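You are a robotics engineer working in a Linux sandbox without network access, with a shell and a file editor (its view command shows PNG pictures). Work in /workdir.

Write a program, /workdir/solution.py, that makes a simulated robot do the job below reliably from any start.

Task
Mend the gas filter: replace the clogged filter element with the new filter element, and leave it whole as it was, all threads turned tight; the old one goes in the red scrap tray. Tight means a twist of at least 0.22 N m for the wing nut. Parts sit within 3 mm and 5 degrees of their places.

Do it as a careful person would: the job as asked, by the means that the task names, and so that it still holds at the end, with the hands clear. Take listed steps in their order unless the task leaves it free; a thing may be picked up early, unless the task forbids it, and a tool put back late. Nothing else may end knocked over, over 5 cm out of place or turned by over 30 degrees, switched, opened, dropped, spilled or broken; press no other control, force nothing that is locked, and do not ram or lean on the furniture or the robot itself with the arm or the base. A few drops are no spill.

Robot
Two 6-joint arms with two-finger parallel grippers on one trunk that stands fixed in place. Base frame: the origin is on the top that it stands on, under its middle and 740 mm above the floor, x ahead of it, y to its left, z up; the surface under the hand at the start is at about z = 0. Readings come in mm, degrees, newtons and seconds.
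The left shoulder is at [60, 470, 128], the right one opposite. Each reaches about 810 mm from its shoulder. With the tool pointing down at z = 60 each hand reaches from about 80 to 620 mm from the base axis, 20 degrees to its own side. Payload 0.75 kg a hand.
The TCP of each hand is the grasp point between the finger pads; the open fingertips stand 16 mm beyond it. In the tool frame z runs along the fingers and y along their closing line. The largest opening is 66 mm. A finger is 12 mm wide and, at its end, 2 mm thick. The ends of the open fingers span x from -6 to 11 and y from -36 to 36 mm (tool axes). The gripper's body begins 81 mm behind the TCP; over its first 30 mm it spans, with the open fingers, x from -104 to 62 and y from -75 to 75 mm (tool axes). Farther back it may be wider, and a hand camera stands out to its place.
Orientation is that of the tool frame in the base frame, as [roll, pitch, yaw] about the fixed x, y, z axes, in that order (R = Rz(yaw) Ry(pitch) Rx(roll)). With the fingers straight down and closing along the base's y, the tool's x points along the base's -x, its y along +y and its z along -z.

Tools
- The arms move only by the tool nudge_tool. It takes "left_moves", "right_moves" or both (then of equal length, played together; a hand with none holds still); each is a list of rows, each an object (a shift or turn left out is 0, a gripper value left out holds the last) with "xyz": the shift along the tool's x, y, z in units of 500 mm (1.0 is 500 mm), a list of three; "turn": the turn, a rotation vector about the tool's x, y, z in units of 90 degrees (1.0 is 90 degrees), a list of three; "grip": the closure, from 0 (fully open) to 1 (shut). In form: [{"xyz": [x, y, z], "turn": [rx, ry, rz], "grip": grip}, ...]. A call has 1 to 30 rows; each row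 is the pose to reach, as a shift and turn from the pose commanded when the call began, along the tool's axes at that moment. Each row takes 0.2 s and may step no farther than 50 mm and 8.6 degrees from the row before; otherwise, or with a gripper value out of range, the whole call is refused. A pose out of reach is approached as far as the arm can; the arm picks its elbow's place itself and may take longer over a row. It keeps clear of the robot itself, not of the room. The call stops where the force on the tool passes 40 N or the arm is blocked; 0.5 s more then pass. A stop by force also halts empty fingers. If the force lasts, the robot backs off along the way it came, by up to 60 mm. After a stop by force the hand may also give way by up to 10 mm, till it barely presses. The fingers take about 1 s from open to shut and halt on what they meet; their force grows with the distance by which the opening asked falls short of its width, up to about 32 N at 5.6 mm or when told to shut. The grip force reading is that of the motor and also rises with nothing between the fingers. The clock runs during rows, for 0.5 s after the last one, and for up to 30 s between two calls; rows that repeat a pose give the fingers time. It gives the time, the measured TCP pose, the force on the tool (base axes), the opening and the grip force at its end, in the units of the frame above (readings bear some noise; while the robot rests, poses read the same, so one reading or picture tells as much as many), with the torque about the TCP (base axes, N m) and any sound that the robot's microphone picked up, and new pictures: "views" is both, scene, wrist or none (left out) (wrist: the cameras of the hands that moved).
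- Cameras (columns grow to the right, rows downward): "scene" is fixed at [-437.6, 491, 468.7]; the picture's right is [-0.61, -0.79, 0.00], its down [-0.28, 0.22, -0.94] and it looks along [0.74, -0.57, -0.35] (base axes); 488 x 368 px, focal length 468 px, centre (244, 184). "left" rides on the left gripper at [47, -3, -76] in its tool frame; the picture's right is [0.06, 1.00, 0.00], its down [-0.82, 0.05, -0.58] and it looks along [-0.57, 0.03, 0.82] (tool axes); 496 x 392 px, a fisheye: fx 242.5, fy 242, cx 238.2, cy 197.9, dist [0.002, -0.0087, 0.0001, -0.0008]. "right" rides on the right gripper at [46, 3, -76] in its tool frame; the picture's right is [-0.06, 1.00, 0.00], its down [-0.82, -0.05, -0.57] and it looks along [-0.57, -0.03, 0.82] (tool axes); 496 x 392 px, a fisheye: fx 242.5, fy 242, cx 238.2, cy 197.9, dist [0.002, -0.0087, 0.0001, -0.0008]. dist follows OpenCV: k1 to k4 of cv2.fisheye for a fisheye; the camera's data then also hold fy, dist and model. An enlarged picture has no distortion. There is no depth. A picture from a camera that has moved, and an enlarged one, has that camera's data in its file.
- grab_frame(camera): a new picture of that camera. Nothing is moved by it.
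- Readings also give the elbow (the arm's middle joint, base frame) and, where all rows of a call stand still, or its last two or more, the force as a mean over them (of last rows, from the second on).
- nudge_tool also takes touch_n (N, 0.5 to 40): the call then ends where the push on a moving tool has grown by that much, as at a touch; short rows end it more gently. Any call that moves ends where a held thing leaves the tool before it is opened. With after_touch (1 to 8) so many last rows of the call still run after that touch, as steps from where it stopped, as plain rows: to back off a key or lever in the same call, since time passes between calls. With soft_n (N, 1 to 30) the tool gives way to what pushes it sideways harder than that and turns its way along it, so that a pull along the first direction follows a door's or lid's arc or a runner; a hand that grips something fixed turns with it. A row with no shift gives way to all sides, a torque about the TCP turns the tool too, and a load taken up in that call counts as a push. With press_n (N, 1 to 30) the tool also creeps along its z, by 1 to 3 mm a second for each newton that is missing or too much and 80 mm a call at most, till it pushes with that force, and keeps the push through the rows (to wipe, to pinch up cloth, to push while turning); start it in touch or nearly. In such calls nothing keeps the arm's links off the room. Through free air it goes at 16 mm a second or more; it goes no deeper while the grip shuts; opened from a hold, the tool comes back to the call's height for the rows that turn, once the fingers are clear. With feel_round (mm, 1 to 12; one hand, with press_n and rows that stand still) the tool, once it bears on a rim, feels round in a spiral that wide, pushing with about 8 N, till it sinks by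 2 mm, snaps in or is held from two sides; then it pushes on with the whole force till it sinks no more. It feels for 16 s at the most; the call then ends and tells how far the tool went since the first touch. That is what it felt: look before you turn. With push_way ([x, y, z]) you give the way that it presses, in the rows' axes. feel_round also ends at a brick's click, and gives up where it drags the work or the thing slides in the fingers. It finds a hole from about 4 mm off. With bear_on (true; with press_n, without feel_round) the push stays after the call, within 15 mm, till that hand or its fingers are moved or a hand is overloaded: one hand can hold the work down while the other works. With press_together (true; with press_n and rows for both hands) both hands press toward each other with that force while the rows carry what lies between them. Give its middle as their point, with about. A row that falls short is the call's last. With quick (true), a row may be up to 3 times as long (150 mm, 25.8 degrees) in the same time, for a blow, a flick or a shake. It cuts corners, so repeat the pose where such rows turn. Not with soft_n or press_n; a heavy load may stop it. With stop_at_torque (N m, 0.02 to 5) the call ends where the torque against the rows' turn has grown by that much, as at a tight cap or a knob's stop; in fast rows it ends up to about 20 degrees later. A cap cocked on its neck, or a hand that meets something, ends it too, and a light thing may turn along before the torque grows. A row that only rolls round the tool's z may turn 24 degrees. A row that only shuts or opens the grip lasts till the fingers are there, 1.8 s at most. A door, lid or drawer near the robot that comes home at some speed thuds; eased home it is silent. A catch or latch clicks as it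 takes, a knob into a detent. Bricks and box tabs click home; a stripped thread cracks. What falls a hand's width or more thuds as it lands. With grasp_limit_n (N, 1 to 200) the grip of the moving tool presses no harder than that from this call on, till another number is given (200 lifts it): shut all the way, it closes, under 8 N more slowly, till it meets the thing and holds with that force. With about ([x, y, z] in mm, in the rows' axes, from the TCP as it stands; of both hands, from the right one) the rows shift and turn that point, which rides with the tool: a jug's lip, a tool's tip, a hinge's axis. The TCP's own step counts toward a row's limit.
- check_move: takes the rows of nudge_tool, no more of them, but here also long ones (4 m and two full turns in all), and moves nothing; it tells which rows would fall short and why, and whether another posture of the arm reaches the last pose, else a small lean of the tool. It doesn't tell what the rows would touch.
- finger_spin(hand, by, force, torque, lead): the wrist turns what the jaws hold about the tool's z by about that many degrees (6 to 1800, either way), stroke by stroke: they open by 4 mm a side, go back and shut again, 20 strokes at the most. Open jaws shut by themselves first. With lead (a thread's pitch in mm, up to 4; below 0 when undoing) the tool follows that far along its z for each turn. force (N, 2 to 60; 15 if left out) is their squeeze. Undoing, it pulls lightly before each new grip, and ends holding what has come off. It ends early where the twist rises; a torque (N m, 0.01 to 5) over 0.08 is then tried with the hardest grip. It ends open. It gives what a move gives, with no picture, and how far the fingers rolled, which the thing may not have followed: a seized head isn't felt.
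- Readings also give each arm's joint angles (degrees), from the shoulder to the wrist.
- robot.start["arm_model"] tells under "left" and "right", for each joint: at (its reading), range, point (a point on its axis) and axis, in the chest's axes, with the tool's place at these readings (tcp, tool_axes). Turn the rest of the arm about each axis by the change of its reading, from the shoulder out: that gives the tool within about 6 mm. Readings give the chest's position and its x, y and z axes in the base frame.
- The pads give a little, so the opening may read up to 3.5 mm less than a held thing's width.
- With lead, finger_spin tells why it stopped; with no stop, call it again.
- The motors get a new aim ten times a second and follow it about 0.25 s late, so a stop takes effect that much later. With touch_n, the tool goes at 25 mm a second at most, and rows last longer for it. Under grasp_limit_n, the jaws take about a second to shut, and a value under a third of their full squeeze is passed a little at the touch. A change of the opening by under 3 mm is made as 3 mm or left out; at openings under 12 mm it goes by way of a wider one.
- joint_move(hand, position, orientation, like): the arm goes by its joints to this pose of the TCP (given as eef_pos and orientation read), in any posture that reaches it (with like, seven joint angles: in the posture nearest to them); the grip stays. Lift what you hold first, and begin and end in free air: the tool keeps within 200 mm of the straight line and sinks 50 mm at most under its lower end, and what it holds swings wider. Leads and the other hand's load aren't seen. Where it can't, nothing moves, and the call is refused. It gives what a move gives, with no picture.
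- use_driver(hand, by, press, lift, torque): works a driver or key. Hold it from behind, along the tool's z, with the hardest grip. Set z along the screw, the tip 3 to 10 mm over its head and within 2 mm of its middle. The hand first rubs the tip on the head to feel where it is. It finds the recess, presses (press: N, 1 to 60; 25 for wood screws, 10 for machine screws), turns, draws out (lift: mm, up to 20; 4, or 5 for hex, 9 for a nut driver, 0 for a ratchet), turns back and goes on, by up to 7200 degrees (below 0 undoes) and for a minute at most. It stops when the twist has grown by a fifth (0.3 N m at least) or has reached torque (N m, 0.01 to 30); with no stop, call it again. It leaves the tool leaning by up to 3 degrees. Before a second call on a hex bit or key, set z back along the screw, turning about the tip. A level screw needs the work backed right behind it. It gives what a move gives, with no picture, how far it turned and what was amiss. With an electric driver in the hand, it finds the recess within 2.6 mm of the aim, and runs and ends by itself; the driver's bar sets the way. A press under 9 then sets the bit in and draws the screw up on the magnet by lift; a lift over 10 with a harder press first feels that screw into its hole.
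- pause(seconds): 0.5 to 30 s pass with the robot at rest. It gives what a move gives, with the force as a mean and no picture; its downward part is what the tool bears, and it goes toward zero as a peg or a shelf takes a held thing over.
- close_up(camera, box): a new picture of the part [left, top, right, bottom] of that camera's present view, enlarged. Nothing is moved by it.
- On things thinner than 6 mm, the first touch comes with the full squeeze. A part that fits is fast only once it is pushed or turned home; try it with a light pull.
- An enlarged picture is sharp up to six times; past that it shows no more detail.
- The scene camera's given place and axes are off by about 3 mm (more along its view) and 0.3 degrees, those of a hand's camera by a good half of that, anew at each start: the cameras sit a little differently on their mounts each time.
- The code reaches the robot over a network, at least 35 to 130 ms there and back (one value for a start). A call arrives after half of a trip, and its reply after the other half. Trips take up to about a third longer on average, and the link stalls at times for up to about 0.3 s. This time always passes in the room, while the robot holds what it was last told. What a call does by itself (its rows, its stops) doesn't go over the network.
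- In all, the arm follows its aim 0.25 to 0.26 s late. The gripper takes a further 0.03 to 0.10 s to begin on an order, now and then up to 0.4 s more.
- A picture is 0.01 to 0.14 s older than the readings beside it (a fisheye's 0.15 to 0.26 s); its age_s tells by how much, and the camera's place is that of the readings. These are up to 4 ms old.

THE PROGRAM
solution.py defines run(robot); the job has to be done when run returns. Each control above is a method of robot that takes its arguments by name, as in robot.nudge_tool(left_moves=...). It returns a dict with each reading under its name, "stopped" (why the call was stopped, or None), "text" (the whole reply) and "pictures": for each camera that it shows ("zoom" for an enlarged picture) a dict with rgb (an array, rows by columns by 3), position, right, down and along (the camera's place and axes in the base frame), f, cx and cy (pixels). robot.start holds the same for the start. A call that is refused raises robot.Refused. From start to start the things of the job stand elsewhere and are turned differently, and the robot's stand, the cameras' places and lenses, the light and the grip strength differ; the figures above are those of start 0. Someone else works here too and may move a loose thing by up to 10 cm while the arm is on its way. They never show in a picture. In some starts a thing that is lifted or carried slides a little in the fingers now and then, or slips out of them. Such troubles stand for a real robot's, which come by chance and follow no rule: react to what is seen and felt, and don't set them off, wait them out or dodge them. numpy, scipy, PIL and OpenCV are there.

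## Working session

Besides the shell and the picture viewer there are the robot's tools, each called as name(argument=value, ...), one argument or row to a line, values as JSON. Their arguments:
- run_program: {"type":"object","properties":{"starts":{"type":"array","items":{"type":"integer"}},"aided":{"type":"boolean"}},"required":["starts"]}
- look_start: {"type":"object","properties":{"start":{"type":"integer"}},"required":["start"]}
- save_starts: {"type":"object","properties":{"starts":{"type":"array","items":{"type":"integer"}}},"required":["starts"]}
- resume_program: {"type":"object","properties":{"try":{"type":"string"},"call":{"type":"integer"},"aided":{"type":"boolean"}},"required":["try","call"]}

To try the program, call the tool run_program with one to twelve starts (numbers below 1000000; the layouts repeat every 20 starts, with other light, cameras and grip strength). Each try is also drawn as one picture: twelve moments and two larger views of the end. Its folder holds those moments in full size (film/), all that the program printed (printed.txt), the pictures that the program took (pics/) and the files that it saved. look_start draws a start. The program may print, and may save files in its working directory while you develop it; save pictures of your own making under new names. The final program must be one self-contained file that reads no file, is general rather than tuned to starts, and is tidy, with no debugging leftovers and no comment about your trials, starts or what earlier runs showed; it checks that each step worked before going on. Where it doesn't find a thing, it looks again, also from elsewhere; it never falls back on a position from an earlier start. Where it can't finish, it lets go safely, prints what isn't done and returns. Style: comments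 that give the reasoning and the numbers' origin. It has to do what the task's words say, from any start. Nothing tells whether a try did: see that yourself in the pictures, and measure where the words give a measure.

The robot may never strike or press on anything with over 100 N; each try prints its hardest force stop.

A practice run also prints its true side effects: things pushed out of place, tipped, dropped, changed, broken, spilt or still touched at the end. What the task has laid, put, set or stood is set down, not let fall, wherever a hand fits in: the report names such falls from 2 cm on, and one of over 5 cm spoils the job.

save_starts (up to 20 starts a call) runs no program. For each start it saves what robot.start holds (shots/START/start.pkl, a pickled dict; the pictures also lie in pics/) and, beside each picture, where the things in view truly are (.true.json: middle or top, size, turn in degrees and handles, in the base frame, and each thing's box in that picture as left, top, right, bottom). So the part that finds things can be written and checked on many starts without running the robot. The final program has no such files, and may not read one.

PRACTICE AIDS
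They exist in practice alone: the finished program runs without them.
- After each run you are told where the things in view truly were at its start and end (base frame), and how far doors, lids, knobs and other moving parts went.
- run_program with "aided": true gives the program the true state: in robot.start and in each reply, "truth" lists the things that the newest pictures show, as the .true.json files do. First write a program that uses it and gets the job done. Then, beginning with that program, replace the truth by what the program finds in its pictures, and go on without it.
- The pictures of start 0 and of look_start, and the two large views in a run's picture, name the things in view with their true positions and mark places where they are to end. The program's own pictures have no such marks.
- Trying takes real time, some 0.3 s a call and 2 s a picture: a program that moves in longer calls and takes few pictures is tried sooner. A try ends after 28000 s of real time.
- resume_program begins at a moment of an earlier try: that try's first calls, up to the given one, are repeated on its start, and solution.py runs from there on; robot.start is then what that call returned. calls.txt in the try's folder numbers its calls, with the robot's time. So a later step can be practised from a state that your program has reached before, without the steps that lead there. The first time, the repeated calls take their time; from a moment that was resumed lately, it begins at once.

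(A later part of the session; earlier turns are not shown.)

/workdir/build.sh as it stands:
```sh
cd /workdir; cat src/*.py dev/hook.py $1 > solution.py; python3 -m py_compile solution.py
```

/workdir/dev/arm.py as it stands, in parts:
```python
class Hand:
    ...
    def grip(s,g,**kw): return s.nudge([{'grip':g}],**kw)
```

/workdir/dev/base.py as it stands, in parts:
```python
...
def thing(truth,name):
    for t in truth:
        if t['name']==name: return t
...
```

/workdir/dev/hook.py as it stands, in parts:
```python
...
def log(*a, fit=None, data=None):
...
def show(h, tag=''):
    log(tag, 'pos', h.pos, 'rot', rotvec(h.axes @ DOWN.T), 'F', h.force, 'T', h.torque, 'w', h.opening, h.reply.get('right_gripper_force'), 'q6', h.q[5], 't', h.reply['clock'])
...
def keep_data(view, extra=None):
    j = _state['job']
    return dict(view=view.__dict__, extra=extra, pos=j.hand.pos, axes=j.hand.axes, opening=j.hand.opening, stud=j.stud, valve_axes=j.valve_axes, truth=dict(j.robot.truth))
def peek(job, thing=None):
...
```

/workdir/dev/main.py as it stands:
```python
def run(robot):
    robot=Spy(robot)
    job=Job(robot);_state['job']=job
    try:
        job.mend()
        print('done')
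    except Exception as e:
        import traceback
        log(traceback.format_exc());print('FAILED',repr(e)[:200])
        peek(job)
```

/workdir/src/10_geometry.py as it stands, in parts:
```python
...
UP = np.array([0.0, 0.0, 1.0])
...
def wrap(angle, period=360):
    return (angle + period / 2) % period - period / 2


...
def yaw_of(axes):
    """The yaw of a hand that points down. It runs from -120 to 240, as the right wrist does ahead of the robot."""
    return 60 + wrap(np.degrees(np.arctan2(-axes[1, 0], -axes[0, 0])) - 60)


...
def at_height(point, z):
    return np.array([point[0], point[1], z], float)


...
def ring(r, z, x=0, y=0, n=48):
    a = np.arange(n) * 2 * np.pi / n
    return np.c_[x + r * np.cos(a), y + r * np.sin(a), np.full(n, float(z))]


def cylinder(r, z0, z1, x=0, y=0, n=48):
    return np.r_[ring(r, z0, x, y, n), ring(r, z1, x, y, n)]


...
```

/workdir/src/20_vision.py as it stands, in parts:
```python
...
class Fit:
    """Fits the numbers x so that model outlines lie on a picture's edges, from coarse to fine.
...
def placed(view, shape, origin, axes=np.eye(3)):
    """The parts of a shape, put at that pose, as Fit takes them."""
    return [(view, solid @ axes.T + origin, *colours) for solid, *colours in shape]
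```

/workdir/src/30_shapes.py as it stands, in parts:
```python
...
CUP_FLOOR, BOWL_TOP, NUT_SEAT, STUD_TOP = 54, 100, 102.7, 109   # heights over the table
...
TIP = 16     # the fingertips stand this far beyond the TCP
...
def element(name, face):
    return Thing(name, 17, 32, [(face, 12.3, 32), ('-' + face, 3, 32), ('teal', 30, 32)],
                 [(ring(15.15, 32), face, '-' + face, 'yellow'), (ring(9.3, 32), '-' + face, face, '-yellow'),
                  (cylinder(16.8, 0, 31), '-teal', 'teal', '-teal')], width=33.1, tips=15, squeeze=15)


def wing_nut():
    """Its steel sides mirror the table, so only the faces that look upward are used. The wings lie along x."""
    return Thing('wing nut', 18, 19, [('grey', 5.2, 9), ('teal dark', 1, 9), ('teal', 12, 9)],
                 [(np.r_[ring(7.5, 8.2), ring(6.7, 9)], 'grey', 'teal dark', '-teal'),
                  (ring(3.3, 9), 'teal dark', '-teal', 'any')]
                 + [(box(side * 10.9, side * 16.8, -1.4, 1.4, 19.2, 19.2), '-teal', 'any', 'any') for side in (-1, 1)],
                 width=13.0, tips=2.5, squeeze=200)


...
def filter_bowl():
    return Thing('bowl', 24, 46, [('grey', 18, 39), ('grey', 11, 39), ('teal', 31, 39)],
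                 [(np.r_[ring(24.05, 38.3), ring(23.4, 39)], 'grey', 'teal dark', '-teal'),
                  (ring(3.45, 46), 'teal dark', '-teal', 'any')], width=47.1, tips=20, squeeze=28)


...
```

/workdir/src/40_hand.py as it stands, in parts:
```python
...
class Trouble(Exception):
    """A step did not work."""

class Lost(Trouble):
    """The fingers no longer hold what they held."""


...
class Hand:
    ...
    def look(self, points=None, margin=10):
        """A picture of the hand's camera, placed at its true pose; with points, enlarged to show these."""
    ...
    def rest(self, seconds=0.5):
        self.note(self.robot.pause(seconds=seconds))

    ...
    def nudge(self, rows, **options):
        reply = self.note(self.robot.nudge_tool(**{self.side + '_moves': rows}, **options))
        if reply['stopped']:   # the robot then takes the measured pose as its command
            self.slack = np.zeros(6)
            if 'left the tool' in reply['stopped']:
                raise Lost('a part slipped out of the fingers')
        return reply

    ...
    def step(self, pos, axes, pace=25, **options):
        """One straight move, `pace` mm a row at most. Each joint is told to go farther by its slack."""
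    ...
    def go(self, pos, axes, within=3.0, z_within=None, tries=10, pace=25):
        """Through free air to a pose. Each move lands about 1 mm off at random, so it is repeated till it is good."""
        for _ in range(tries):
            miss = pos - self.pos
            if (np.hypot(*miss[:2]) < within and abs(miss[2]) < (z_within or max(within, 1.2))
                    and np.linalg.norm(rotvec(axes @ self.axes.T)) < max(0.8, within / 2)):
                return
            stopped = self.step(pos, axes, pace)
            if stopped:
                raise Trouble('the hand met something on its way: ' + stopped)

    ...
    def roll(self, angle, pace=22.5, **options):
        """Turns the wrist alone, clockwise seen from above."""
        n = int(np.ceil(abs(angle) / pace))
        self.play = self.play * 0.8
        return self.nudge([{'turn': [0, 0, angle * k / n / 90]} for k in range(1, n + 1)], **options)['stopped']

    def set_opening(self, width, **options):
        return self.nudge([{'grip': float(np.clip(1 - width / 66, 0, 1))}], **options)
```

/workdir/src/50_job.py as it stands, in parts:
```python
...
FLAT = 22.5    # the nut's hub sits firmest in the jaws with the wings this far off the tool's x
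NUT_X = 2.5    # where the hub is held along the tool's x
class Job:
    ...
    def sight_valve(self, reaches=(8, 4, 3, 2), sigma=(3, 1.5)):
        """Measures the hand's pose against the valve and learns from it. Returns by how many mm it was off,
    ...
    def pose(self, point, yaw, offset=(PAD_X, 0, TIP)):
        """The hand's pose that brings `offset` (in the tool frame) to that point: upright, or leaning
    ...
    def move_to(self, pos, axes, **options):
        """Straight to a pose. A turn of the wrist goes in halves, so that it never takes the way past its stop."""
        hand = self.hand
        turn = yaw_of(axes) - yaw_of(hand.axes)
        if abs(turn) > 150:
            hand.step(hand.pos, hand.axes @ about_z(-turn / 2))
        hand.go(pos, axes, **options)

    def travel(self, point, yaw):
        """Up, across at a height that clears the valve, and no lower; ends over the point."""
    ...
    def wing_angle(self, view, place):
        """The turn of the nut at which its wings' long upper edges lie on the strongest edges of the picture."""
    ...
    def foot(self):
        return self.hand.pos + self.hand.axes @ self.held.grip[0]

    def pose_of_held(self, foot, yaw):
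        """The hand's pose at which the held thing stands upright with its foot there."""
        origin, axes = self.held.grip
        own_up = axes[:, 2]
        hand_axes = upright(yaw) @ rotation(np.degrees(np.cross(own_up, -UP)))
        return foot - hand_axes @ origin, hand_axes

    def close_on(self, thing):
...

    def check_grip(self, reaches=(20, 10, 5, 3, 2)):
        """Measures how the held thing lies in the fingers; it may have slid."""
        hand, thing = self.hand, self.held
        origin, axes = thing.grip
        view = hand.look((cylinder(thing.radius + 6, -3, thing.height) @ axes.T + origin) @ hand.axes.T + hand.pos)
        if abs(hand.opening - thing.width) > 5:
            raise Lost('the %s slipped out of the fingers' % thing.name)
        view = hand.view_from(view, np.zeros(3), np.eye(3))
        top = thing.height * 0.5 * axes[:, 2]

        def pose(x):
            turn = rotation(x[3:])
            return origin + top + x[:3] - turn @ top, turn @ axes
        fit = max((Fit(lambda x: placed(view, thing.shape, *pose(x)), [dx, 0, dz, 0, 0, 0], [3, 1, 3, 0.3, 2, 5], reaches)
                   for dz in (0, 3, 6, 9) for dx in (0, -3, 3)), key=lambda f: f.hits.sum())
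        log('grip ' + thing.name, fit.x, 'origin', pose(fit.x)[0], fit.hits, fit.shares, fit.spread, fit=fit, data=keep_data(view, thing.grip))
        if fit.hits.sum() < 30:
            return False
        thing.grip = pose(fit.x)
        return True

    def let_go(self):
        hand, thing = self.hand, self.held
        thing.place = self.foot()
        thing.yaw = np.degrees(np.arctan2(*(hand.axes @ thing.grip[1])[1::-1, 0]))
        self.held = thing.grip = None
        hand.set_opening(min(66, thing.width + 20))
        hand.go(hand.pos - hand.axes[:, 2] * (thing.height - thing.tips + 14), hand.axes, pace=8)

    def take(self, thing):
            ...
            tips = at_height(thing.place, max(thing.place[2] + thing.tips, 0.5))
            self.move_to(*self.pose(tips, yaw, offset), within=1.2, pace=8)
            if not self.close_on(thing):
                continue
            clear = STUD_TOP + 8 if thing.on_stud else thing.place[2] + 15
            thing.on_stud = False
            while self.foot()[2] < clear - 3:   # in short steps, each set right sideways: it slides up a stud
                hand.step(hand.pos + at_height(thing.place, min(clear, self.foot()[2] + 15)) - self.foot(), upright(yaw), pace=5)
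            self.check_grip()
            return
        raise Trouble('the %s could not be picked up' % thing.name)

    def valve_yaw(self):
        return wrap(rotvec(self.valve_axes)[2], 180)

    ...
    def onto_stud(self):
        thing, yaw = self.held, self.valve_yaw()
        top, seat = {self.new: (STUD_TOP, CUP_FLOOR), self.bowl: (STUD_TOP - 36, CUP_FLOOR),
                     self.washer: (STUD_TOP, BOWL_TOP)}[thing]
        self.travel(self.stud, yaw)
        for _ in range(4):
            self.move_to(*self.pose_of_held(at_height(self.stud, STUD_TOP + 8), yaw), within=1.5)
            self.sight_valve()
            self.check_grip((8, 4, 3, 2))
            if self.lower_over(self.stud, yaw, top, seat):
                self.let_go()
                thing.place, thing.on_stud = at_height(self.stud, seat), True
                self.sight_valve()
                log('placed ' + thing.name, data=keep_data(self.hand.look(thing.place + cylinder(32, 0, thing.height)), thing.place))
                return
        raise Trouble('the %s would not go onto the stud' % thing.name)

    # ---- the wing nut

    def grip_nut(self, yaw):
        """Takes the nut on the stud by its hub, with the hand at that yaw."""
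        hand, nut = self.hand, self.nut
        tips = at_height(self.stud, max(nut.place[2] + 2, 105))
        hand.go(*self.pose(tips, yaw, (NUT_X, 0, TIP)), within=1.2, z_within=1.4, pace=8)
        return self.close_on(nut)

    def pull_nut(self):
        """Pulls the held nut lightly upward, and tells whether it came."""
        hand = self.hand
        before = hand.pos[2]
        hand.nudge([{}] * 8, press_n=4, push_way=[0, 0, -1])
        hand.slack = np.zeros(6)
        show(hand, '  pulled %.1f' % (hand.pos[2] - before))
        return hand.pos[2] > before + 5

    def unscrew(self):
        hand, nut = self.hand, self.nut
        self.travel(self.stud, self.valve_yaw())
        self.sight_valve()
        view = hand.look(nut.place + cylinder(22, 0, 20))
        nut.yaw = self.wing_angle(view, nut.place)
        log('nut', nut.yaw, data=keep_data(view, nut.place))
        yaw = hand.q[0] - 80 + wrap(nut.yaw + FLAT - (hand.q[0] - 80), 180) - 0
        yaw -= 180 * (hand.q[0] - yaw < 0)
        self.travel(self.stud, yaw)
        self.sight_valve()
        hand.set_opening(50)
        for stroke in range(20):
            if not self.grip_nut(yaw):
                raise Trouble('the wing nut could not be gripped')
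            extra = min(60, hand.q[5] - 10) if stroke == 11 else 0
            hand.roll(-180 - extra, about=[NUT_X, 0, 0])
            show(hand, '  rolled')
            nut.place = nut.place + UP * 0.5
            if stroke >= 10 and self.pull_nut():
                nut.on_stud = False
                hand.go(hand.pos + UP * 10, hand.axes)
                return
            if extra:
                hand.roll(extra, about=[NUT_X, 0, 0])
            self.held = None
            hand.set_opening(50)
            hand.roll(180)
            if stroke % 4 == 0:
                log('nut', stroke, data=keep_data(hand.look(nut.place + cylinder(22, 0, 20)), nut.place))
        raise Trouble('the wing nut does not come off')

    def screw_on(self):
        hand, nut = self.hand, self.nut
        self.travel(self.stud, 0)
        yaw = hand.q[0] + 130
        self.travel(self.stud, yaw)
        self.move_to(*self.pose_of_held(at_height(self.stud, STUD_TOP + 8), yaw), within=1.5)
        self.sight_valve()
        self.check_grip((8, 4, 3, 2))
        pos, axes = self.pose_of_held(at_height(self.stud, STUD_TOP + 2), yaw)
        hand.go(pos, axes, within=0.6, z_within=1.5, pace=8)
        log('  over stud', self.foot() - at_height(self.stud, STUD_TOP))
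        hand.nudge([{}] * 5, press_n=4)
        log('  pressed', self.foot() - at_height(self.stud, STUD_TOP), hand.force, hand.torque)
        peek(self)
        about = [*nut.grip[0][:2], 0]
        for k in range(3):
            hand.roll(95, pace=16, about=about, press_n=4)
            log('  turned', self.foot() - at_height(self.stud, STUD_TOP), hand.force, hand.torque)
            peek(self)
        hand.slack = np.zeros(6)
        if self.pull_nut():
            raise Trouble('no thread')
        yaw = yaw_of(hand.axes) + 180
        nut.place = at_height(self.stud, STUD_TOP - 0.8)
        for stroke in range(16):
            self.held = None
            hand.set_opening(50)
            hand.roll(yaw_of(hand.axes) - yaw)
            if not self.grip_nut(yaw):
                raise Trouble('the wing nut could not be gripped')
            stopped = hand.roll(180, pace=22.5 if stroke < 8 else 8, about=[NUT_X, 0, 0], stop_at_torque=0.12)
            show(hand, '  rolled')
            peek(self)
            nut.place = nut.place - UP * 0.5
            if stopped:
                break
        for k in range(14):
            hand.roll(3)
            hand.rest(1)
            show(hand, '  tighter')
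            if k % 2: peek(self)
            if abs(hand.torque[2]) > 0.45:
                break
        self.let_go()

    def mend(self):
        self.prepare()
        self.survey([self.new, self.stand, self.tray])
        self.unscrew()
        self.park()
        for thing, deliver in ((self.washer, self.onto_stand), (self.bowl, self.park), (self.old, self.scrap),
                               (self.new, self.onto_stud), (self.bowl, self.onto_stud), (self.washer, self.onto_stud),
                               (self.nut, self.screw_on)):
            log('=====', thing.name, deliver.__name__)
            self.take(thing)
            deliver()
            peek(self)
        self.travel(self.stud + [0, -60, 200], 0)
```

View /tmp/m.png

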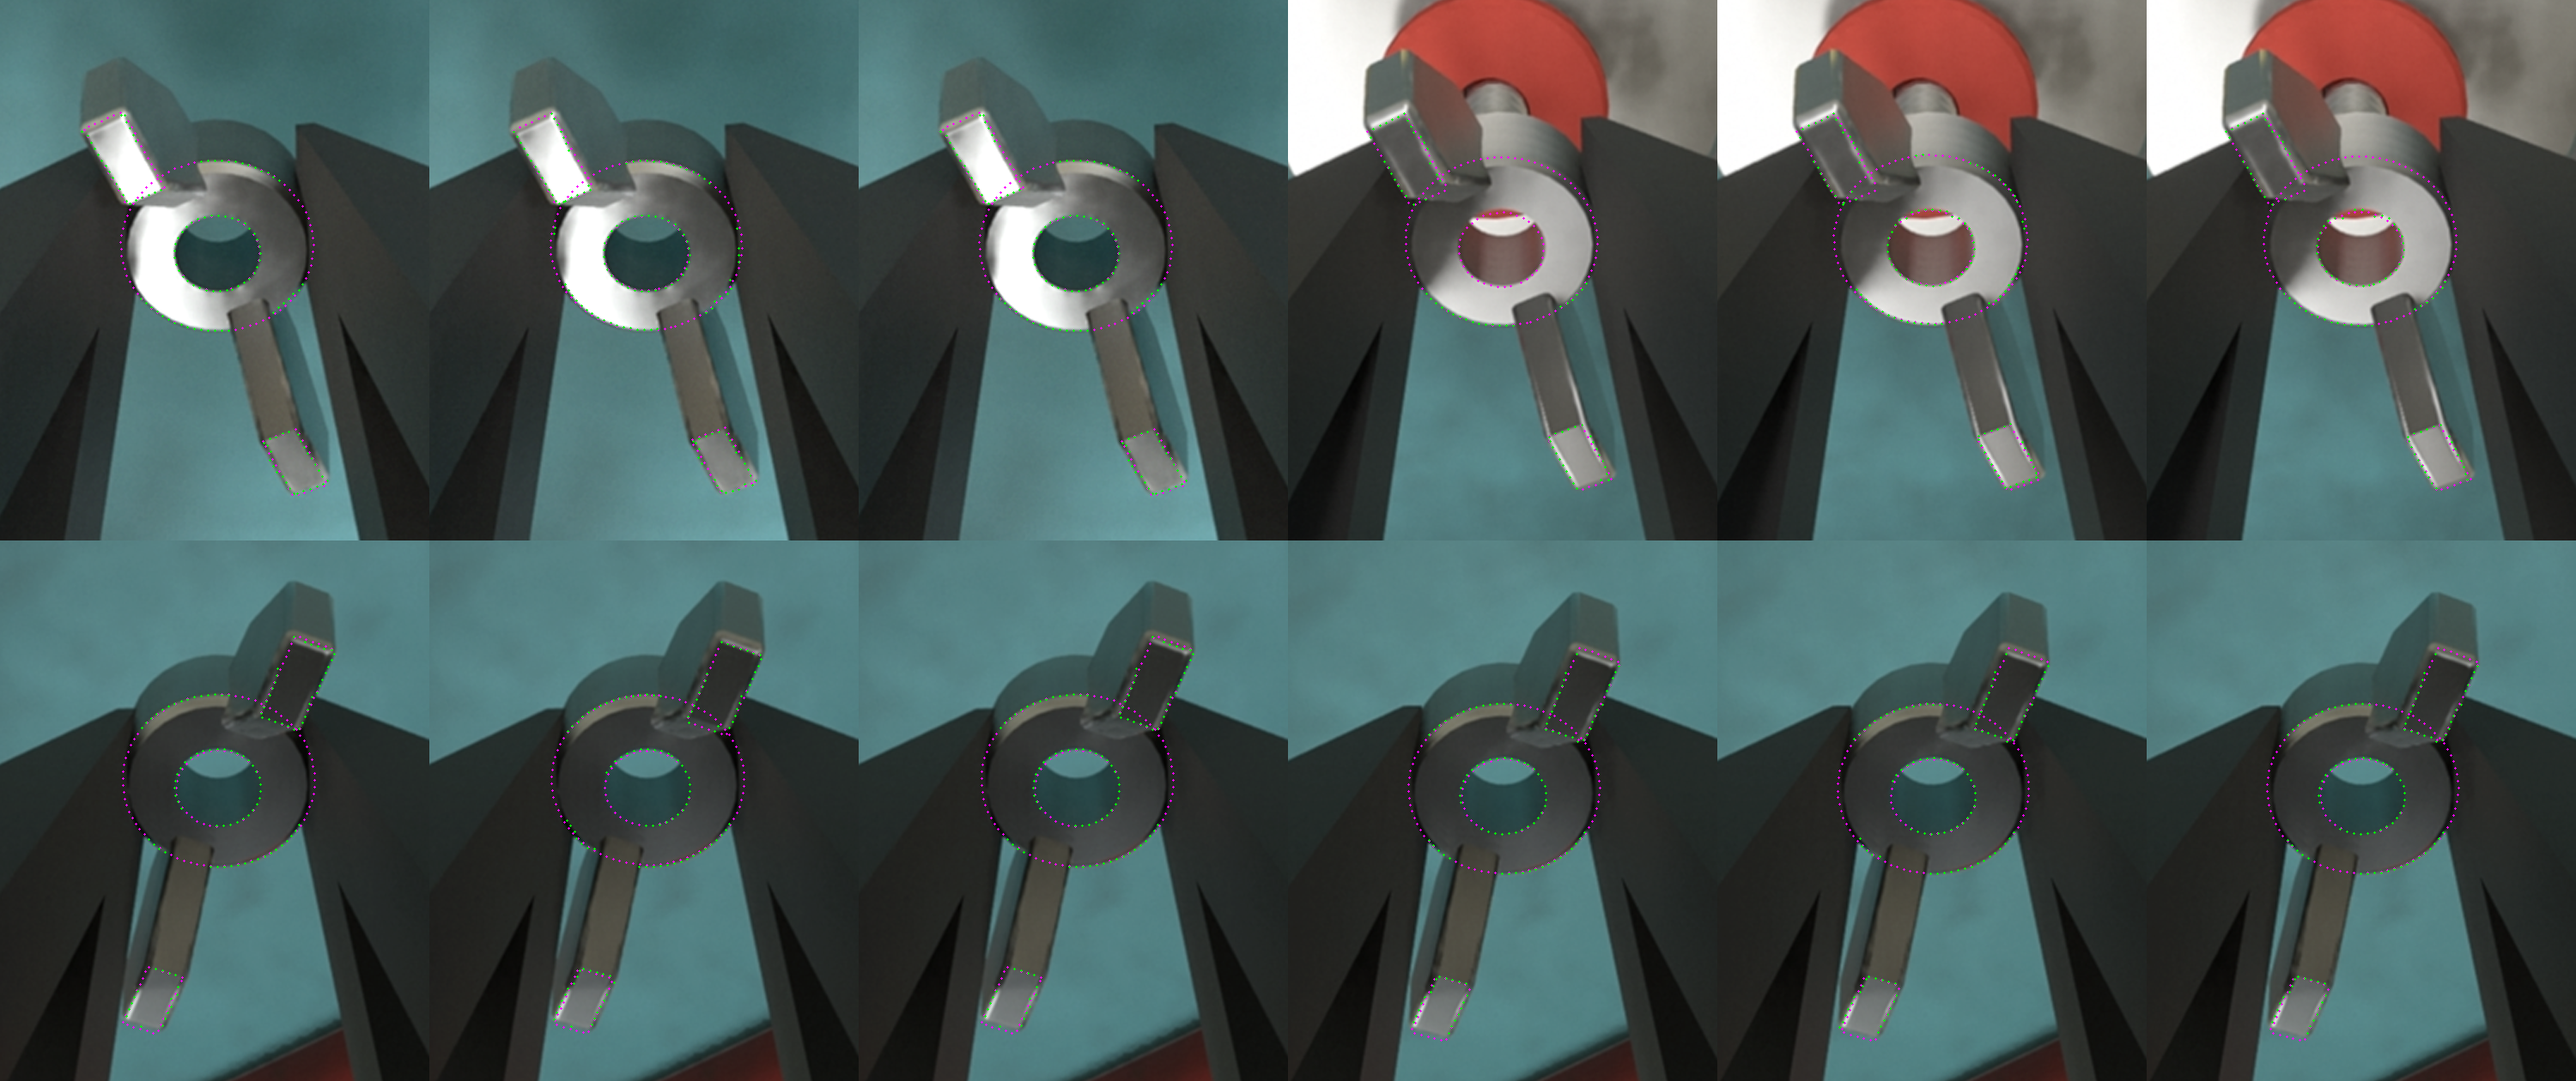

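```bash
cd /workdir; python3 - <<'E'
p='src/30_shapes.py';s=open(p).read()
s=s.replace("(ring(3.3, 9), 'teal dark', '-teal', 'any')]","(ring(3.3, 9), 'any', '-teal', 'any')]")
s=s.replace("(ring(3.45, 46), 'teal dark', '-teal', 'any')]","(ring(3.45, 46), 'any', '-teal', 'any')]")
s=s.replace('''(ring(9.3, 32), '-' + face, face, '-yellow'),
                  (cylinder(16.8, 0, 31), '-teal', 'teal', '-teal')], width=33.1''','''(ring(9.45, 32), '-' + face, face, '-yellow'),
                  (cylinder(17, 0, 31.5), '-teal', 'teal', '-teal')], width=32.7''')
open(p,'w').write(s)
p='src/40_hand.py';s=open(p).read()
s=s.replace('''        for _ in range(tries):
            miss = pos - self.pos
''','''        before = np.inf
        for _ in range(tries):
            miss = pos - self.pos
            if np.linalg.norm(miss) > max(5, 0.7 * before):
                raise Blocked('the hand met something on its way')
            before = np.linalg.norm(miss) + 2
''')
s=s.replace('''                raise Trouble('the hand met something on its way: ' + stopped)''','''                raise Blocked('the hand met something on its way: ' + stopped)''')
s=s.replace('''class Lost(Trouble):''','''class Blocked(Trouble):
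    """The hand did not get where it was sent."""


class Lost(Trouble):''')
open(p,'w').write(s)
p='src/50_job.py';s=open(p).read()
a=s.index("        fit = max((Fit(lambda x: placed(view, thing.shape, *pose(x))");b=s.index("        log('grip '")
s=s[:a]+'''
        def fit_from(dx, dz, sigma, reaches):
            return Fit(lambda x: placed(view, thing.shape, *pose(x)), [dx, 0, dz, 0, 0, 0], sigma, reaches)
        fit = fit_from(0, 0, [1, 0.5, 1, 0.3, 0.5, 5], (8, 4, 3, 2))
        slid = max((fit_from(dx, dz, [3, 1, 3, 0.3, 3, 8], (16, 10, 5, 3, 2))
                    for dz in (0, 3, 6, 9) for dx in (0, -2, 2, -4, 4)), key=lambda f: f.hits.sum())
        log('   ', fit.x, fit.hits, slid.x, slid.hits)
        if slid.hits.sum() > 1.15 * fit.hits.sum():
            fit = slid
'''+s[b:]
s=s.replace("def check_grip(self, reaches=(20, 10, 5, 3, 2)):","def check_grip(self):").replace("self.check_grip((8, 4, 3, 2))","self.check_grip()")
a=s.index("    # ---- the wing nut");b=s.index("    def mend(self):")
s=s[:a]+'''    # ---- the wing nut

    def see_wings(self):
        nut = self.nut
        view = self.hand.look(nut.place + cylinder(22, 0, 20))
        nut.yaw = self.wing_angle(view, nut.place)
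        log('nut', nut.yaw, data=keep_data(view, nut.place))

    def grip_nut(self, near):
        """Takes the nut on the stud by its hub, with the hand's yaw as near to `near` as the wings allow."""
        hand, nut = self.hand, self.nut
        for _ in range(3):
            yaws = [near + wrap(nut.yaw + side * FLAT - near, 180) + more for side in (-1, 1) for more in (-180, 0, 180)]
            yaw = min((y for y in yaws if abs(hand.q[0] - y) < 168), key=lambda y: abs(y - near))
            tips = at_height(self.stud, max(nut.place[2] + 2, 105))
            if abs(yaw - yaw_of(hand.axes)) > 5:
                hand.roll(yaw_of(hand.axes) - yaw)
            hand.go(*self.pose(tips, yaw, (NUT_X, 0, TIP)), within=1.2, z_within=1.4, pace=8)
            if self.close_on(nut):
                return
            hand.set_opening(50)
            self.sight_valve()
            self.see_wings()
        raise Trouble('the wing nut could not be gripped')

    def turn_nut(self, angle, **options):
        """Turns the held nut clockwise about its own axis; on the thread it moves 1 mm a turn."""
        hand, nut = self.hand, self.nut
        before = hand.q[5]
        stopped = hand.roll(angle, about=[*nut.grip[0][:2], 0], **options)
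        nut.yaw -= hand.q[5] - before
        nut.place = nut.place - UP * (hand.q[5] - before) / 360
        show(hand, '  rolled')
        return stopped

    def release_nut(self):
        self.held = None
        self.hand.set_opening(50)   # the wings span 36 mm, so the open fingers can go round them

    def pull_nut(self):
        """Pulls the held nut lightly upward, and tells whether it came."""
        hand = self.hand
        before = hand.pos[2]
        hand.nudge([{}] * 8, press_n=4, push_way=[0, 0, -1])
        hand.slack = np.zeros(6)
        show(hand, '  pulled %.1f' % (hand.pos[2] - before))
        return hand.pos[2] > before + 5

    def unscrew(self):
        hand, nut = self.hand, self.nut
        self.travel(self.stud, self.valve_yaw())
        self.sight_valve()
        self.see_wings()
        self.travel(self.stud, -65)
        self.sight_valve()
        hand.set_opening(50)
        for stroke in range(20):
            self.grip_nut(-65)
            # Its 6 mm of thread would end just with a half turn, and it might fall as the fingers open.
            self.turn_nut(-min(180 if stroke else 225, hand.q[5] + 170))
            if nut.place[2] > STUD_TOP - 1.5 and self.pull_nut():
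                nut.on_stud = False
                hand.go(hand.pos + UP * 10, hand.axes)
                return
            self.release_nut()
        raise Trouble('the wing nut does not come off')

    def start_thread(self):
        """Sets the held nut on the stud and gives it its first turns, till a light pull no longer lifts it."""
        hand, nut = self.hand, self.nut
        self.travel(self.stud, 0)
        yaw = hand.q[0] + 130
        self.travel(self.stud, yaw)
        for _ in range(5):
            self.move_to(*self.pose_of_held(at_height(self.stud, STUD_TOP + 8), yaw), within=1.5)
            self.sight_valve()
            self.check_grip()
            pos, axes = self.pose_of_held(at_height(self.stud, STUD_TOP + 2), yaw)
            hand.go(pos, axes, within=0.6, z_within=1.5, pace=4)
            log('  over stud', self.foot() - at_height(self.stud, STUD_TOP))
            hand.step(pos - UP * 4.5, axes, pace=1)
            log('  pressed', self.foot() - at_height(self.stud, STUD_TOP), hand.force, hand.torque)
            peek(self)
            nut.place, nut.yaw = at_height(self.stud, STUD_TOP), self.yaw_of_held()
            self.turn_nut(270, pace=16, press_n=4)
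            log('  turned', self.foot() - at_height(self.stud, STUD_TOP), hand.force, hand.torque)
            peek(self)
            hand.slack = np.zeros(6)
            if not self.pull_nut():
                return
        raise Trouble('the wing nut would not start on its thread')

    def screw_on(self):
        hand, nut = self.hand, self.nut
        self.start_thread()
        idle = []
        for stroke in range(16):
            self.release_nut()
            self.grip_nut(125)
            stopped = self.turn_nut(180, pace=22.5 if nut.place[2] > NUT_SEAT + 1.5 else 8, stop_at_torque=0.12)
            if stopped:
                break
            idle.append(hand.torque[2])
        log('  idle', np.array(idle), 'left', nut.place[2] - NUT_SEAT)
        peek(self)
        for k in range(20):
            self.turn_nut(3)
            hand.rest(1)
            show(hand, '  tighter')
            if hand.torque[2] > 0.42:
                break
        peek(self)
        hand.nudge([{'turn': [0, 0, -3 / 90]}])
        self.let_go()

'''+s[b:]
s=s.replace('''        thing.yaw = np.degrees(np.arctan2(*(hand.axes @ thing.grip[1])[1::-1, 0]))
''','''        thing.yaw = self.yaw_of_held()
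''')
s=s.replace('''    def pose_of_held(self''','''    def yaw_of_held(self):
        return np.degrees(np.arctan2(*(self.hand.axes @ self.held.grip[1])[1::-1, 0]))

    def pose_of_held(self''')
open(p,'w').write(s)
E
sh build.sh dev/main.py
```

```text
(no output)
```

run_program(
  starts=[1,2,3,4,5,6],
  aided=true,
)

```text
start 1: the program ran to its end; ended at 309 s after 251 calls; force stops 0; side effects: fv old is still touched; picture: runs/017_start1/film.png
truly, at the start (base frame, mm): new filter element middle [173.0, -227.0, 16.0], turned -140.0 degrees; filter bowl middle [170.0, -60.0, 77.0], turned -90.0 degrees; red fibre washer middle [170.0, -60.0, 101.0], turned -90.0 degrees; wing nut middle [170.0, -60.0, 112.0], turned -90.0 degrees; scrap top [102.0, 165.0, 4.0], turned -111.0 degrees; leaflet middle [421.0, -52.0, 133.0], turned -88.0 degrees; washer stand middle [230.0, -300.0, 13.0], turned -90.0 degrees; red scrap tray middle [102.0, 165.0, 15.0], turned -111.0 degrees
truly, at the end (base frame, mm): new filter element middle [173.0, -227.0, 16.0], turned -140.0 degrees; filter bowl middle [266.0, -189.0, 23.0], turned 23.0 degrees; red fibre washer middle [230.0, -299.0, 23.0], turned -88.0 degrees; wing nut middle [35.0, -133.0, 10.0], turned 160.0 degrees; clogged filter element middle [104.0, 158.0, 209.0], turned -86.0 degrees; scrap top [102.0, 165.0, 4.0], turned -111.0 degrees; red scrap tray middle [102.0, 165.0, 15.0], turned -111.0 degrees; leaflet middle [421.0, -52.0, 133.0], turned -88.0 degrees; pipe tee middle [561.0, 500.0, 24.0], turned -65.0 degrees
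FAILED Blocked('the hand met something on its way')

start 2: the program ran to its end; ended at 317 s after 265 calls; force stops 0; side effects: fv old is still touched; picture: runs/017_start2/film.png
truly, at the start (base frame, mm): new filter element middle [169.0, -346.0, 16.0], turned 70.0 degrees; filter bowl middle [220.0, -160.0, 77.0], turned -90.0 degrees; red fibre washer middle [220.0, -160.0, 101.0], turned -90.0 degrees; wing nut middle [220.0, -160.0, 112.0], turned -90.0 degrees; scrap top [194.0, 79.0, 4.0], turned -115.0 degrees; washer stand middle [280.0, -400.0, 13.0], turned -90.0 degrees; pipe tee middle [611.0, 400.0, 24.0], turned -65.0 degrees; length of timber middle [610.0, -620.0, 19.0], turned -94.0 degrees; leaflet middle [511.0, -67.0, 133.0], turned -71.0 degrees
truly, at the end (base frame, mm): new filter element middle [169.0, -346.0, 16.0], turned 70.0 degrees; filter bowl middle [82.0, -154.0, 23.0], turned -160.0 degrees; red fibre washer middle [280.0, -400.0, 23.0], turned -90.0 degrees; wing nut middle [359.0, -157.0, 10.0], turned 132.0 degrees; clogged filter element middle [194.0, 77.0, 135.0], turned -90.0 degrees; scrap top [194.0, 79.0, 4.0], turned -115.0 degrees; red scrap tray middle [194.0, 79.0, 15.0], turned -115.0 degrees; leaflet middle [511.0, -67.0, 133.0], turned -71.0 degrees; pipe tee middle [611.0, 400.0, 24.0], turned -65.0 degrees
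FAILED Blocked('the hand met something on its way')

start 3: the program ran to its end; ended at 324 s after 269 calls; force stops 0; side effects: none; picture: runs/017_start3/film.png
truly, at the start (base frame, mm): new filter element middle [308.0, -163.0, 16.0], turned -82.0 degrees; filter bowl middle [270.0, -60.0, 77.0], turned -90.0 degrees; red fibre washer middle [270.0, -60.0, 101.0], turned -90.0 degrees; wing nut middle [270.0, -60.0, 112.0], turned -90.0 degrees; scrap top [316.0, 162.0, 4.0], turned -79.0 degrees; red scrap tray middle [316.0, 162.0, 15.0], turned -79.0 degrees; washer stand middle [330.0, -300.0, 13.0], turned -90.0 degrees; leaflet middle [538.0, 60.0, 133.0], turned -79.0 degrees
truly, at the end (base frame, mm): new filter element middle [308.0, -163.0, 16.0], turned -82.0 degrees; filter bowl middle [407.0, -143.0, 23.0], turned -134.0 degrees; red fibre washer middle [330.0, -299.0, 23.0], turned -89.0 degrees; wing nut middle [133.0, -62.0, 10.0], turned -87.0 degrees; clogged filter element middle [320.0, 171.0, 20.0], turned -32.0 degrees; scrap top [315.0, 162.0, 4.0], turned -79.0 degrees; red scrap tray middle [315.0, 162.0, 15.0], turned -79.0 degrees; leaflet middle [538.0, 60.0, 133.0], turned -79.0 degrees; washer stand middle [330.0, -299.0, 13.0], turned -90.0 degrees
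FAILED Blocked('the hand met something on its way')

start 4: the program ran to its end; ended at 277 s after 225 calls; force stops 0; side effects: fv bowl is still touched; fv leaflet is still touched; fv bowl does not stay where it was left; picture: runs/017_start4/film.png
truly, at the start (base frame, mm): new filter element middle [158.0, -249.0, 16.0], turned 173.0 degrees; filter bowl middle [170.0, -110.0, 77.0], turned -90.0 degrees; red fibre washer middle [170.0, -110.0, 101.0], turned -90.0 degrees; wing nut middle [170.0, -110.0, 112.0], turned -90.0 degrees; washer stand middle [230.0, -350.0, 13.0], turned -90.0 degrees; pipe tee middle [561.0, 450.0, 24.0], turned -65.0 degrees; length of timber middle [560.0, -570.0, 19.0], turned -94.0 degrees; leaflet middle [361.0, 20.0, 133.0], turned -95.0 degrees
truly, at the end (base frame, mm): new filter element middle [158.0, -249.0, 16.0], turned 173.0 degrees; filter bowl middle [309.0, -252.0, 37.0], turned -88.0 degrees; red fibre washer middle [230.0, -350.0, 23.0], turned -91.0 degrees; wing nut middle [37.0, -119.0, 10.0], turned 130.0 degrees; clogged filter element middle [170.0, -110.0, 70.0], turned -90.0 degrees; washer stand middle [230.0, -350.0, 13.0], turned -90.0 degrees; leaflet middle [366.0, 19.0, 133.0], turned -93.0 degrees; pipe tee middle [561.0, 450.0, 24.0], turned -65.0 degrees; length of timber middle [560.0, -570.0, 19.0], turned -94.0 degrees
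FAILED Blocked('the hand met something on its way')

start 5: the program ran to its end; ended at 678 s after 563 calls; force stops 0; side effects: none; picture: runs/017_start5/film.png
truly, at the start (base frame, mm): new filter element middle [89.0, -261.0, 16.0], turned 122.0 degrees; filter bowl middle [220.0, -60.0, 77.0], turned -90.0 degrees; red fibre washer middle [220.0, -60.0, 101.0], turned -90.0 degrees; wing nut middle [220.0, -60.0, 112.0], turned -90.0 degrees; scrap top [121.0, 240.0, 4.0], turned -107.0 degrees; leaflet middle [470.0, 65.0, 133.0], turned -96.0 degrees; washer stand middle [280.0, -300.0, 13.0], turned -90.0 degrees; red scrap tray middle [121.0, 240.0, 15.0], turned -107.0 degrees
truly, at the end (base frame, mm): filter bowl middle [220.0, -60.0, 77.0], turned -89.0 degrees; red fibre washer middle [220.0, -60.0, 101.0], turned -119.0 degrees; wing nut middle [220.0, -60.0, 112.0], turned 36.0 degrees; clogged filter element middle [121.0, 247.0, 20.0], turned -8.0 degrees; scrap top [121.0, 239.0, 4.0], turned -107.0 degrees; washer stand middle [279.0, -300.0, 13.0], turned -90.0 degrees; leaflet middle [470.0, 65.0, 133.0], turned -96.0 degrees; red scrap tray middle [121.0, 239.0, 15.0], turned -107.0 degrees; pipe tee middle [611.0, 500.0, 24.0], turned -65.0 degrees
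done

start 6: the program ran to its end; ended at 301 s after 247 calls; force stops 0; side effects: fv old is still touched; picture: runs/017_start6/film.png
truly, at the start (base frame, mm): new filter element middle [92.0, -67.0, 16.0], turned 54.0 degrees; filter bowl middle [220.0, -110.0, 77.0], turned -90.0 degrees; red fibre washer middle [220.0, -110.0, 101.0], turned -90.0 degrees; wing nut middle [220.0, -110.0, 112.0], turned -90.0 degrees; scrap top [125.0, 181.0, 4.0], turned -94.0 degrees; leaflet middle [483.0, -11.0, 133.0], turned -82.0 degrees; washer stand middle [280.0, -350.0, 13.0], turned -90.0 degrees; red scrap tray middle [125.0, 181.0, 15.0], turned -94.0 degrees
truly, at the end (base frame, mm): new filter element middle [92.0, -67.0, 16.0], turned 54.0 degrees; filter bowl middle [342.0, -220.0, 23.0], turned -141.0 degrees; red fibre washer middle [280.0, -350.0, 23.0], turned -95.0 degrees; wing nut middle [93.0, -201.0, 10.0], turned 178.0 degrees; clogged filter element middle [123.0, 174.0, 223.0], turned -95.0 degrees; scrap top [125.0, 181.0, 4.0], turned -94.0 degrees; red scrap tray middle [125.0, 181.0, 15.0], turned -94.0 degrees; leaflet middle [483.0, -11.0, 133.0], turned -82.0 degrees; pipe tee middle [611.0, 450.0, 24.0], turned -65.0 degrees
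FAILED Blocked('the hand met something on its way')
```

```bash
cd /workdir; for s in 1 2 3 4 6; do echo "--- $s"; grep -v "truth" runs/017_start$s/dbg.txt | cut -c1-260 | sed 's/ fits\/\([0-9]*\)_[a-z_]*.jpg/ f\1/; s/ data\/\([0-9]*\)_[a-z_]*.pkl/ d\1/' | grep -v "^    [~^]*$" | tail -21 | grep -v "^    \|^ *$"; done
```

```text
--- 1
[233] sight [-0.04 -0.16 -0.16  0.06 -0.12  0.07] [237  24  41  24  25  19  17  11   0] [0.15 0.18 0.1  0.06 0.06 0.03] f041
[239]   shut on clogged element pos [179.5  -55.03  83.72] rot [ 0.15 -0.04 -2.9 ] F [ 0.   1.8 -0.3] T [ 0.03 -0.07  0.04] w 33.3 12.6 q6 77.6 t 295.8 
[246]     [-0.01 -0.15  0.43  0.03 -0.1  -0.43] [76 67 77] [-0.15 -0.16  0.58  0.04 -0.34  1.31] [79 68 77] 
[246] grip clogged element [-0.01 -0.15  0.43  0.03 -0.1  -0.43] origin [ 4.65 -0.15 30.15] [76 67 77] [0.4  0.57 0.32] [0.15 0.04 0.16 0.19 0.26 1.35] f042 d043
[249] Traceback (most recent call last):
  File "solution.py", line 1299, in run
  File "solution.py", line 1234, in mend
  File "solution.py", line 1082, in scrap
  File "solution.py", line 891, in find
  File "solution.py", line 772, in travel
  File "solution.py", line 762, in move_to
  File "solution.py", line 558, in go
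<run_path>.Blocked: the hand met something on its way
--- 2
[240] sight [-0.23 -0.3   0.1   0.04 -0.14  0.03] [237  30  44  25  27  18  17  11   0] [0.15 0.19 0.1  0.06 0.06 0.03] f044
[249]   shut on clogged element pos [ 226.25 -167.02   86.45] rot [ 0.08 -0.18 -0.08] F [ 0.3 -0.3  0.2] T [-0.12 -0.09  0.05] w 33.1 12.7 q6 61.04 t 300.3 
[256]     [-0.2  -0.12  0.61 -0.06 -0.   -0.54] [73 46 82] [-0.3  -0.13  0.73 -0.06 -0.16 -0.14] [77 49 83] 
[256] grip clogged element [-0.2  -0.12  0.61 -0.06 -0.   -0.54] origin [ 3.47 -0.11 33.05] [73 46 82] [0.39 0.4  0.34] [0.15 0.04 0.17 0.22 0.26 1.46] f045 d046
[261]   tray (196.76626586914062, 72.93038177490234) (142.282958984375, 111.2406005859375) 
[261] best_yaw 0 [20. 20. 20. 20. 20. 20. 20. 20. 20. 20. 20. 20.] 
[263] Traceback (most recent call last):
  File "solution.py", line 1299, in run
  File "solution.py", line 1234, in mend
  File "solution.py", line 1085, in scrap
  File "solution.py", line 772, in travel
  File "solution.py", line 762, in move_to
  File "solution.py", line 558, in go
<run_path>.Blocked: the hand met something on its way
--- 3
[256]     [-0.38 -0.07  0.67  0.1   0.13 -0.28] [63 50 82] [-0.48 -0.08  0.78  0.16  0.02 -1.67] [67 52 83] 
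[256] grip clogged element [-0.38 -0.07  0.67  0.1   0.13 -0.28] origin [ 3.57 -0.1  31.71] [63 50 82] [0.33 0.43 0.34] [0.15 0.04 0.16 0.23 0.25 1.38] f044 d045
[260]   tray (315.31329345703125, 169.26856994628906) (113.28465270996094, 143.26943969726562) 
[260] best_yaw 70 [  5.   -43.6   10.    15.   -45.37  20.   -92.45  20.    10.     5.    10.     5.  ] 
[261] scrap [315.31 169.27   4.  ] 28.0 
[263]   set down, foot [318.93 175.58  11.53] pos [313.94 164.08  40.87] rot [ 16.92 -26.51  68.7 ] F [2.5 2.8 6.8] T [-0.29  0.14  0.03] w 32.4 13.8 q6 -2.15 t 319.9 
[267] Traceback (most recent call last):
  File "solution.py", line 1299, in run
  File "solution.py", line 1234, in mend
  File "solution.py", line 1089, in scrap
  File "solution.py", line 1012, in set_down
  File "solution.py", line 962, in let_go
  File "solution.py", line 558, in go
<run_path>.Blocked: the hand met something on its way
--- 4
[214]     [ 0.27  0.03 -0.38  0.03 -0.01 -0.78] [ 5 23] [-0.76  0.04 -1.04 -0.   -4.12 -1.91] [ 5 34] 
[214] grip bowl [-0.76  0.04 -1.04 -0.   -4.12 -1.91] origin [ 1.33  0.07 34.67] [ 5 34] [0.02 1.  ] [0.32 0.11 0.28 0.28 0.95 4.12] f035 d036
[214] park bowl [ 320. -260.    0.] 80.0 
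[218] best_yaw 0 [ 20.  10.  20. -63.  20.   5.  20.   5. -53.  10.  20.  20.] 
[221]     [ 0.05  0.02 -0.13  0.02 -0.06  0.18] [17 33] [ 0.87 -0.08  1.15  0.14  3.51  0.57] [98 22] 
[221] grip bowl [ 0.87 -0.08  1.15  0.14  3.51  0.57] origin [ 3.61 -0.07 35.87] [98 22] [0.46 0.69] [0.11 0.04 0.12 0.17 0.19 1.54] f037 d038
[223] Traceback (most recent call last):
  File "solution.py", line 1299, in run
  File "solution.py", line 1234, in mend
  File "solution.py", line 1033, in park
  File "solution.py", line 1008, in set_down
  File "solution.py", line 762, in move_to
  File "solution.py", line 558, in go
<run_path>.Blocked: the hand met something on its way
--- 6
[227] sight [-0.11 -0.23  0.11  0.01  0.02 -0.02] [234  30  41  24  28  18  17  11   0] [0.15 0.19 0.11 0.07 0.06 0.03] f045
[235]   shut on clogged element pos [ 221.38 -110.92   85.88] rot [0.14 0.16 5.12] F [0.5 1.2 0.7] T [-0.11 -0.02  0.  ] w 33.2 13.3 q6 60.39 t 286.9 
[242]     [-0.07 -0.12  0.5  -0.09 -0.05  0.51] [55 51 83] [-0.12 -0.12  0.55 -0.06 -0.09 -1.23] [56 50 84] 
[242] grip clogged element [-0.07 -0.12  0.5  -0.09 -0.05  0.51] origin [ 2.1  -0.09 32.39] [55 51 83] [0.29 0.44 0.35] [0.15 0.04 0.17 0.23 0.25 1.43] f046 d047
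[245] Traceback (most recent call last):
  File "solution.py", line 1299, in run
  File "solution.py", line 1234, in mend
  File "solution.py", line 1082, in scrap
  File "solution.py", line 891, in find
  File "solution.py", line 772, in travel
  File "solution.py", line 762, in move_to
  File "solution.py", line 558, in go
<run_path>.Blocked: the hand met something on its way
```

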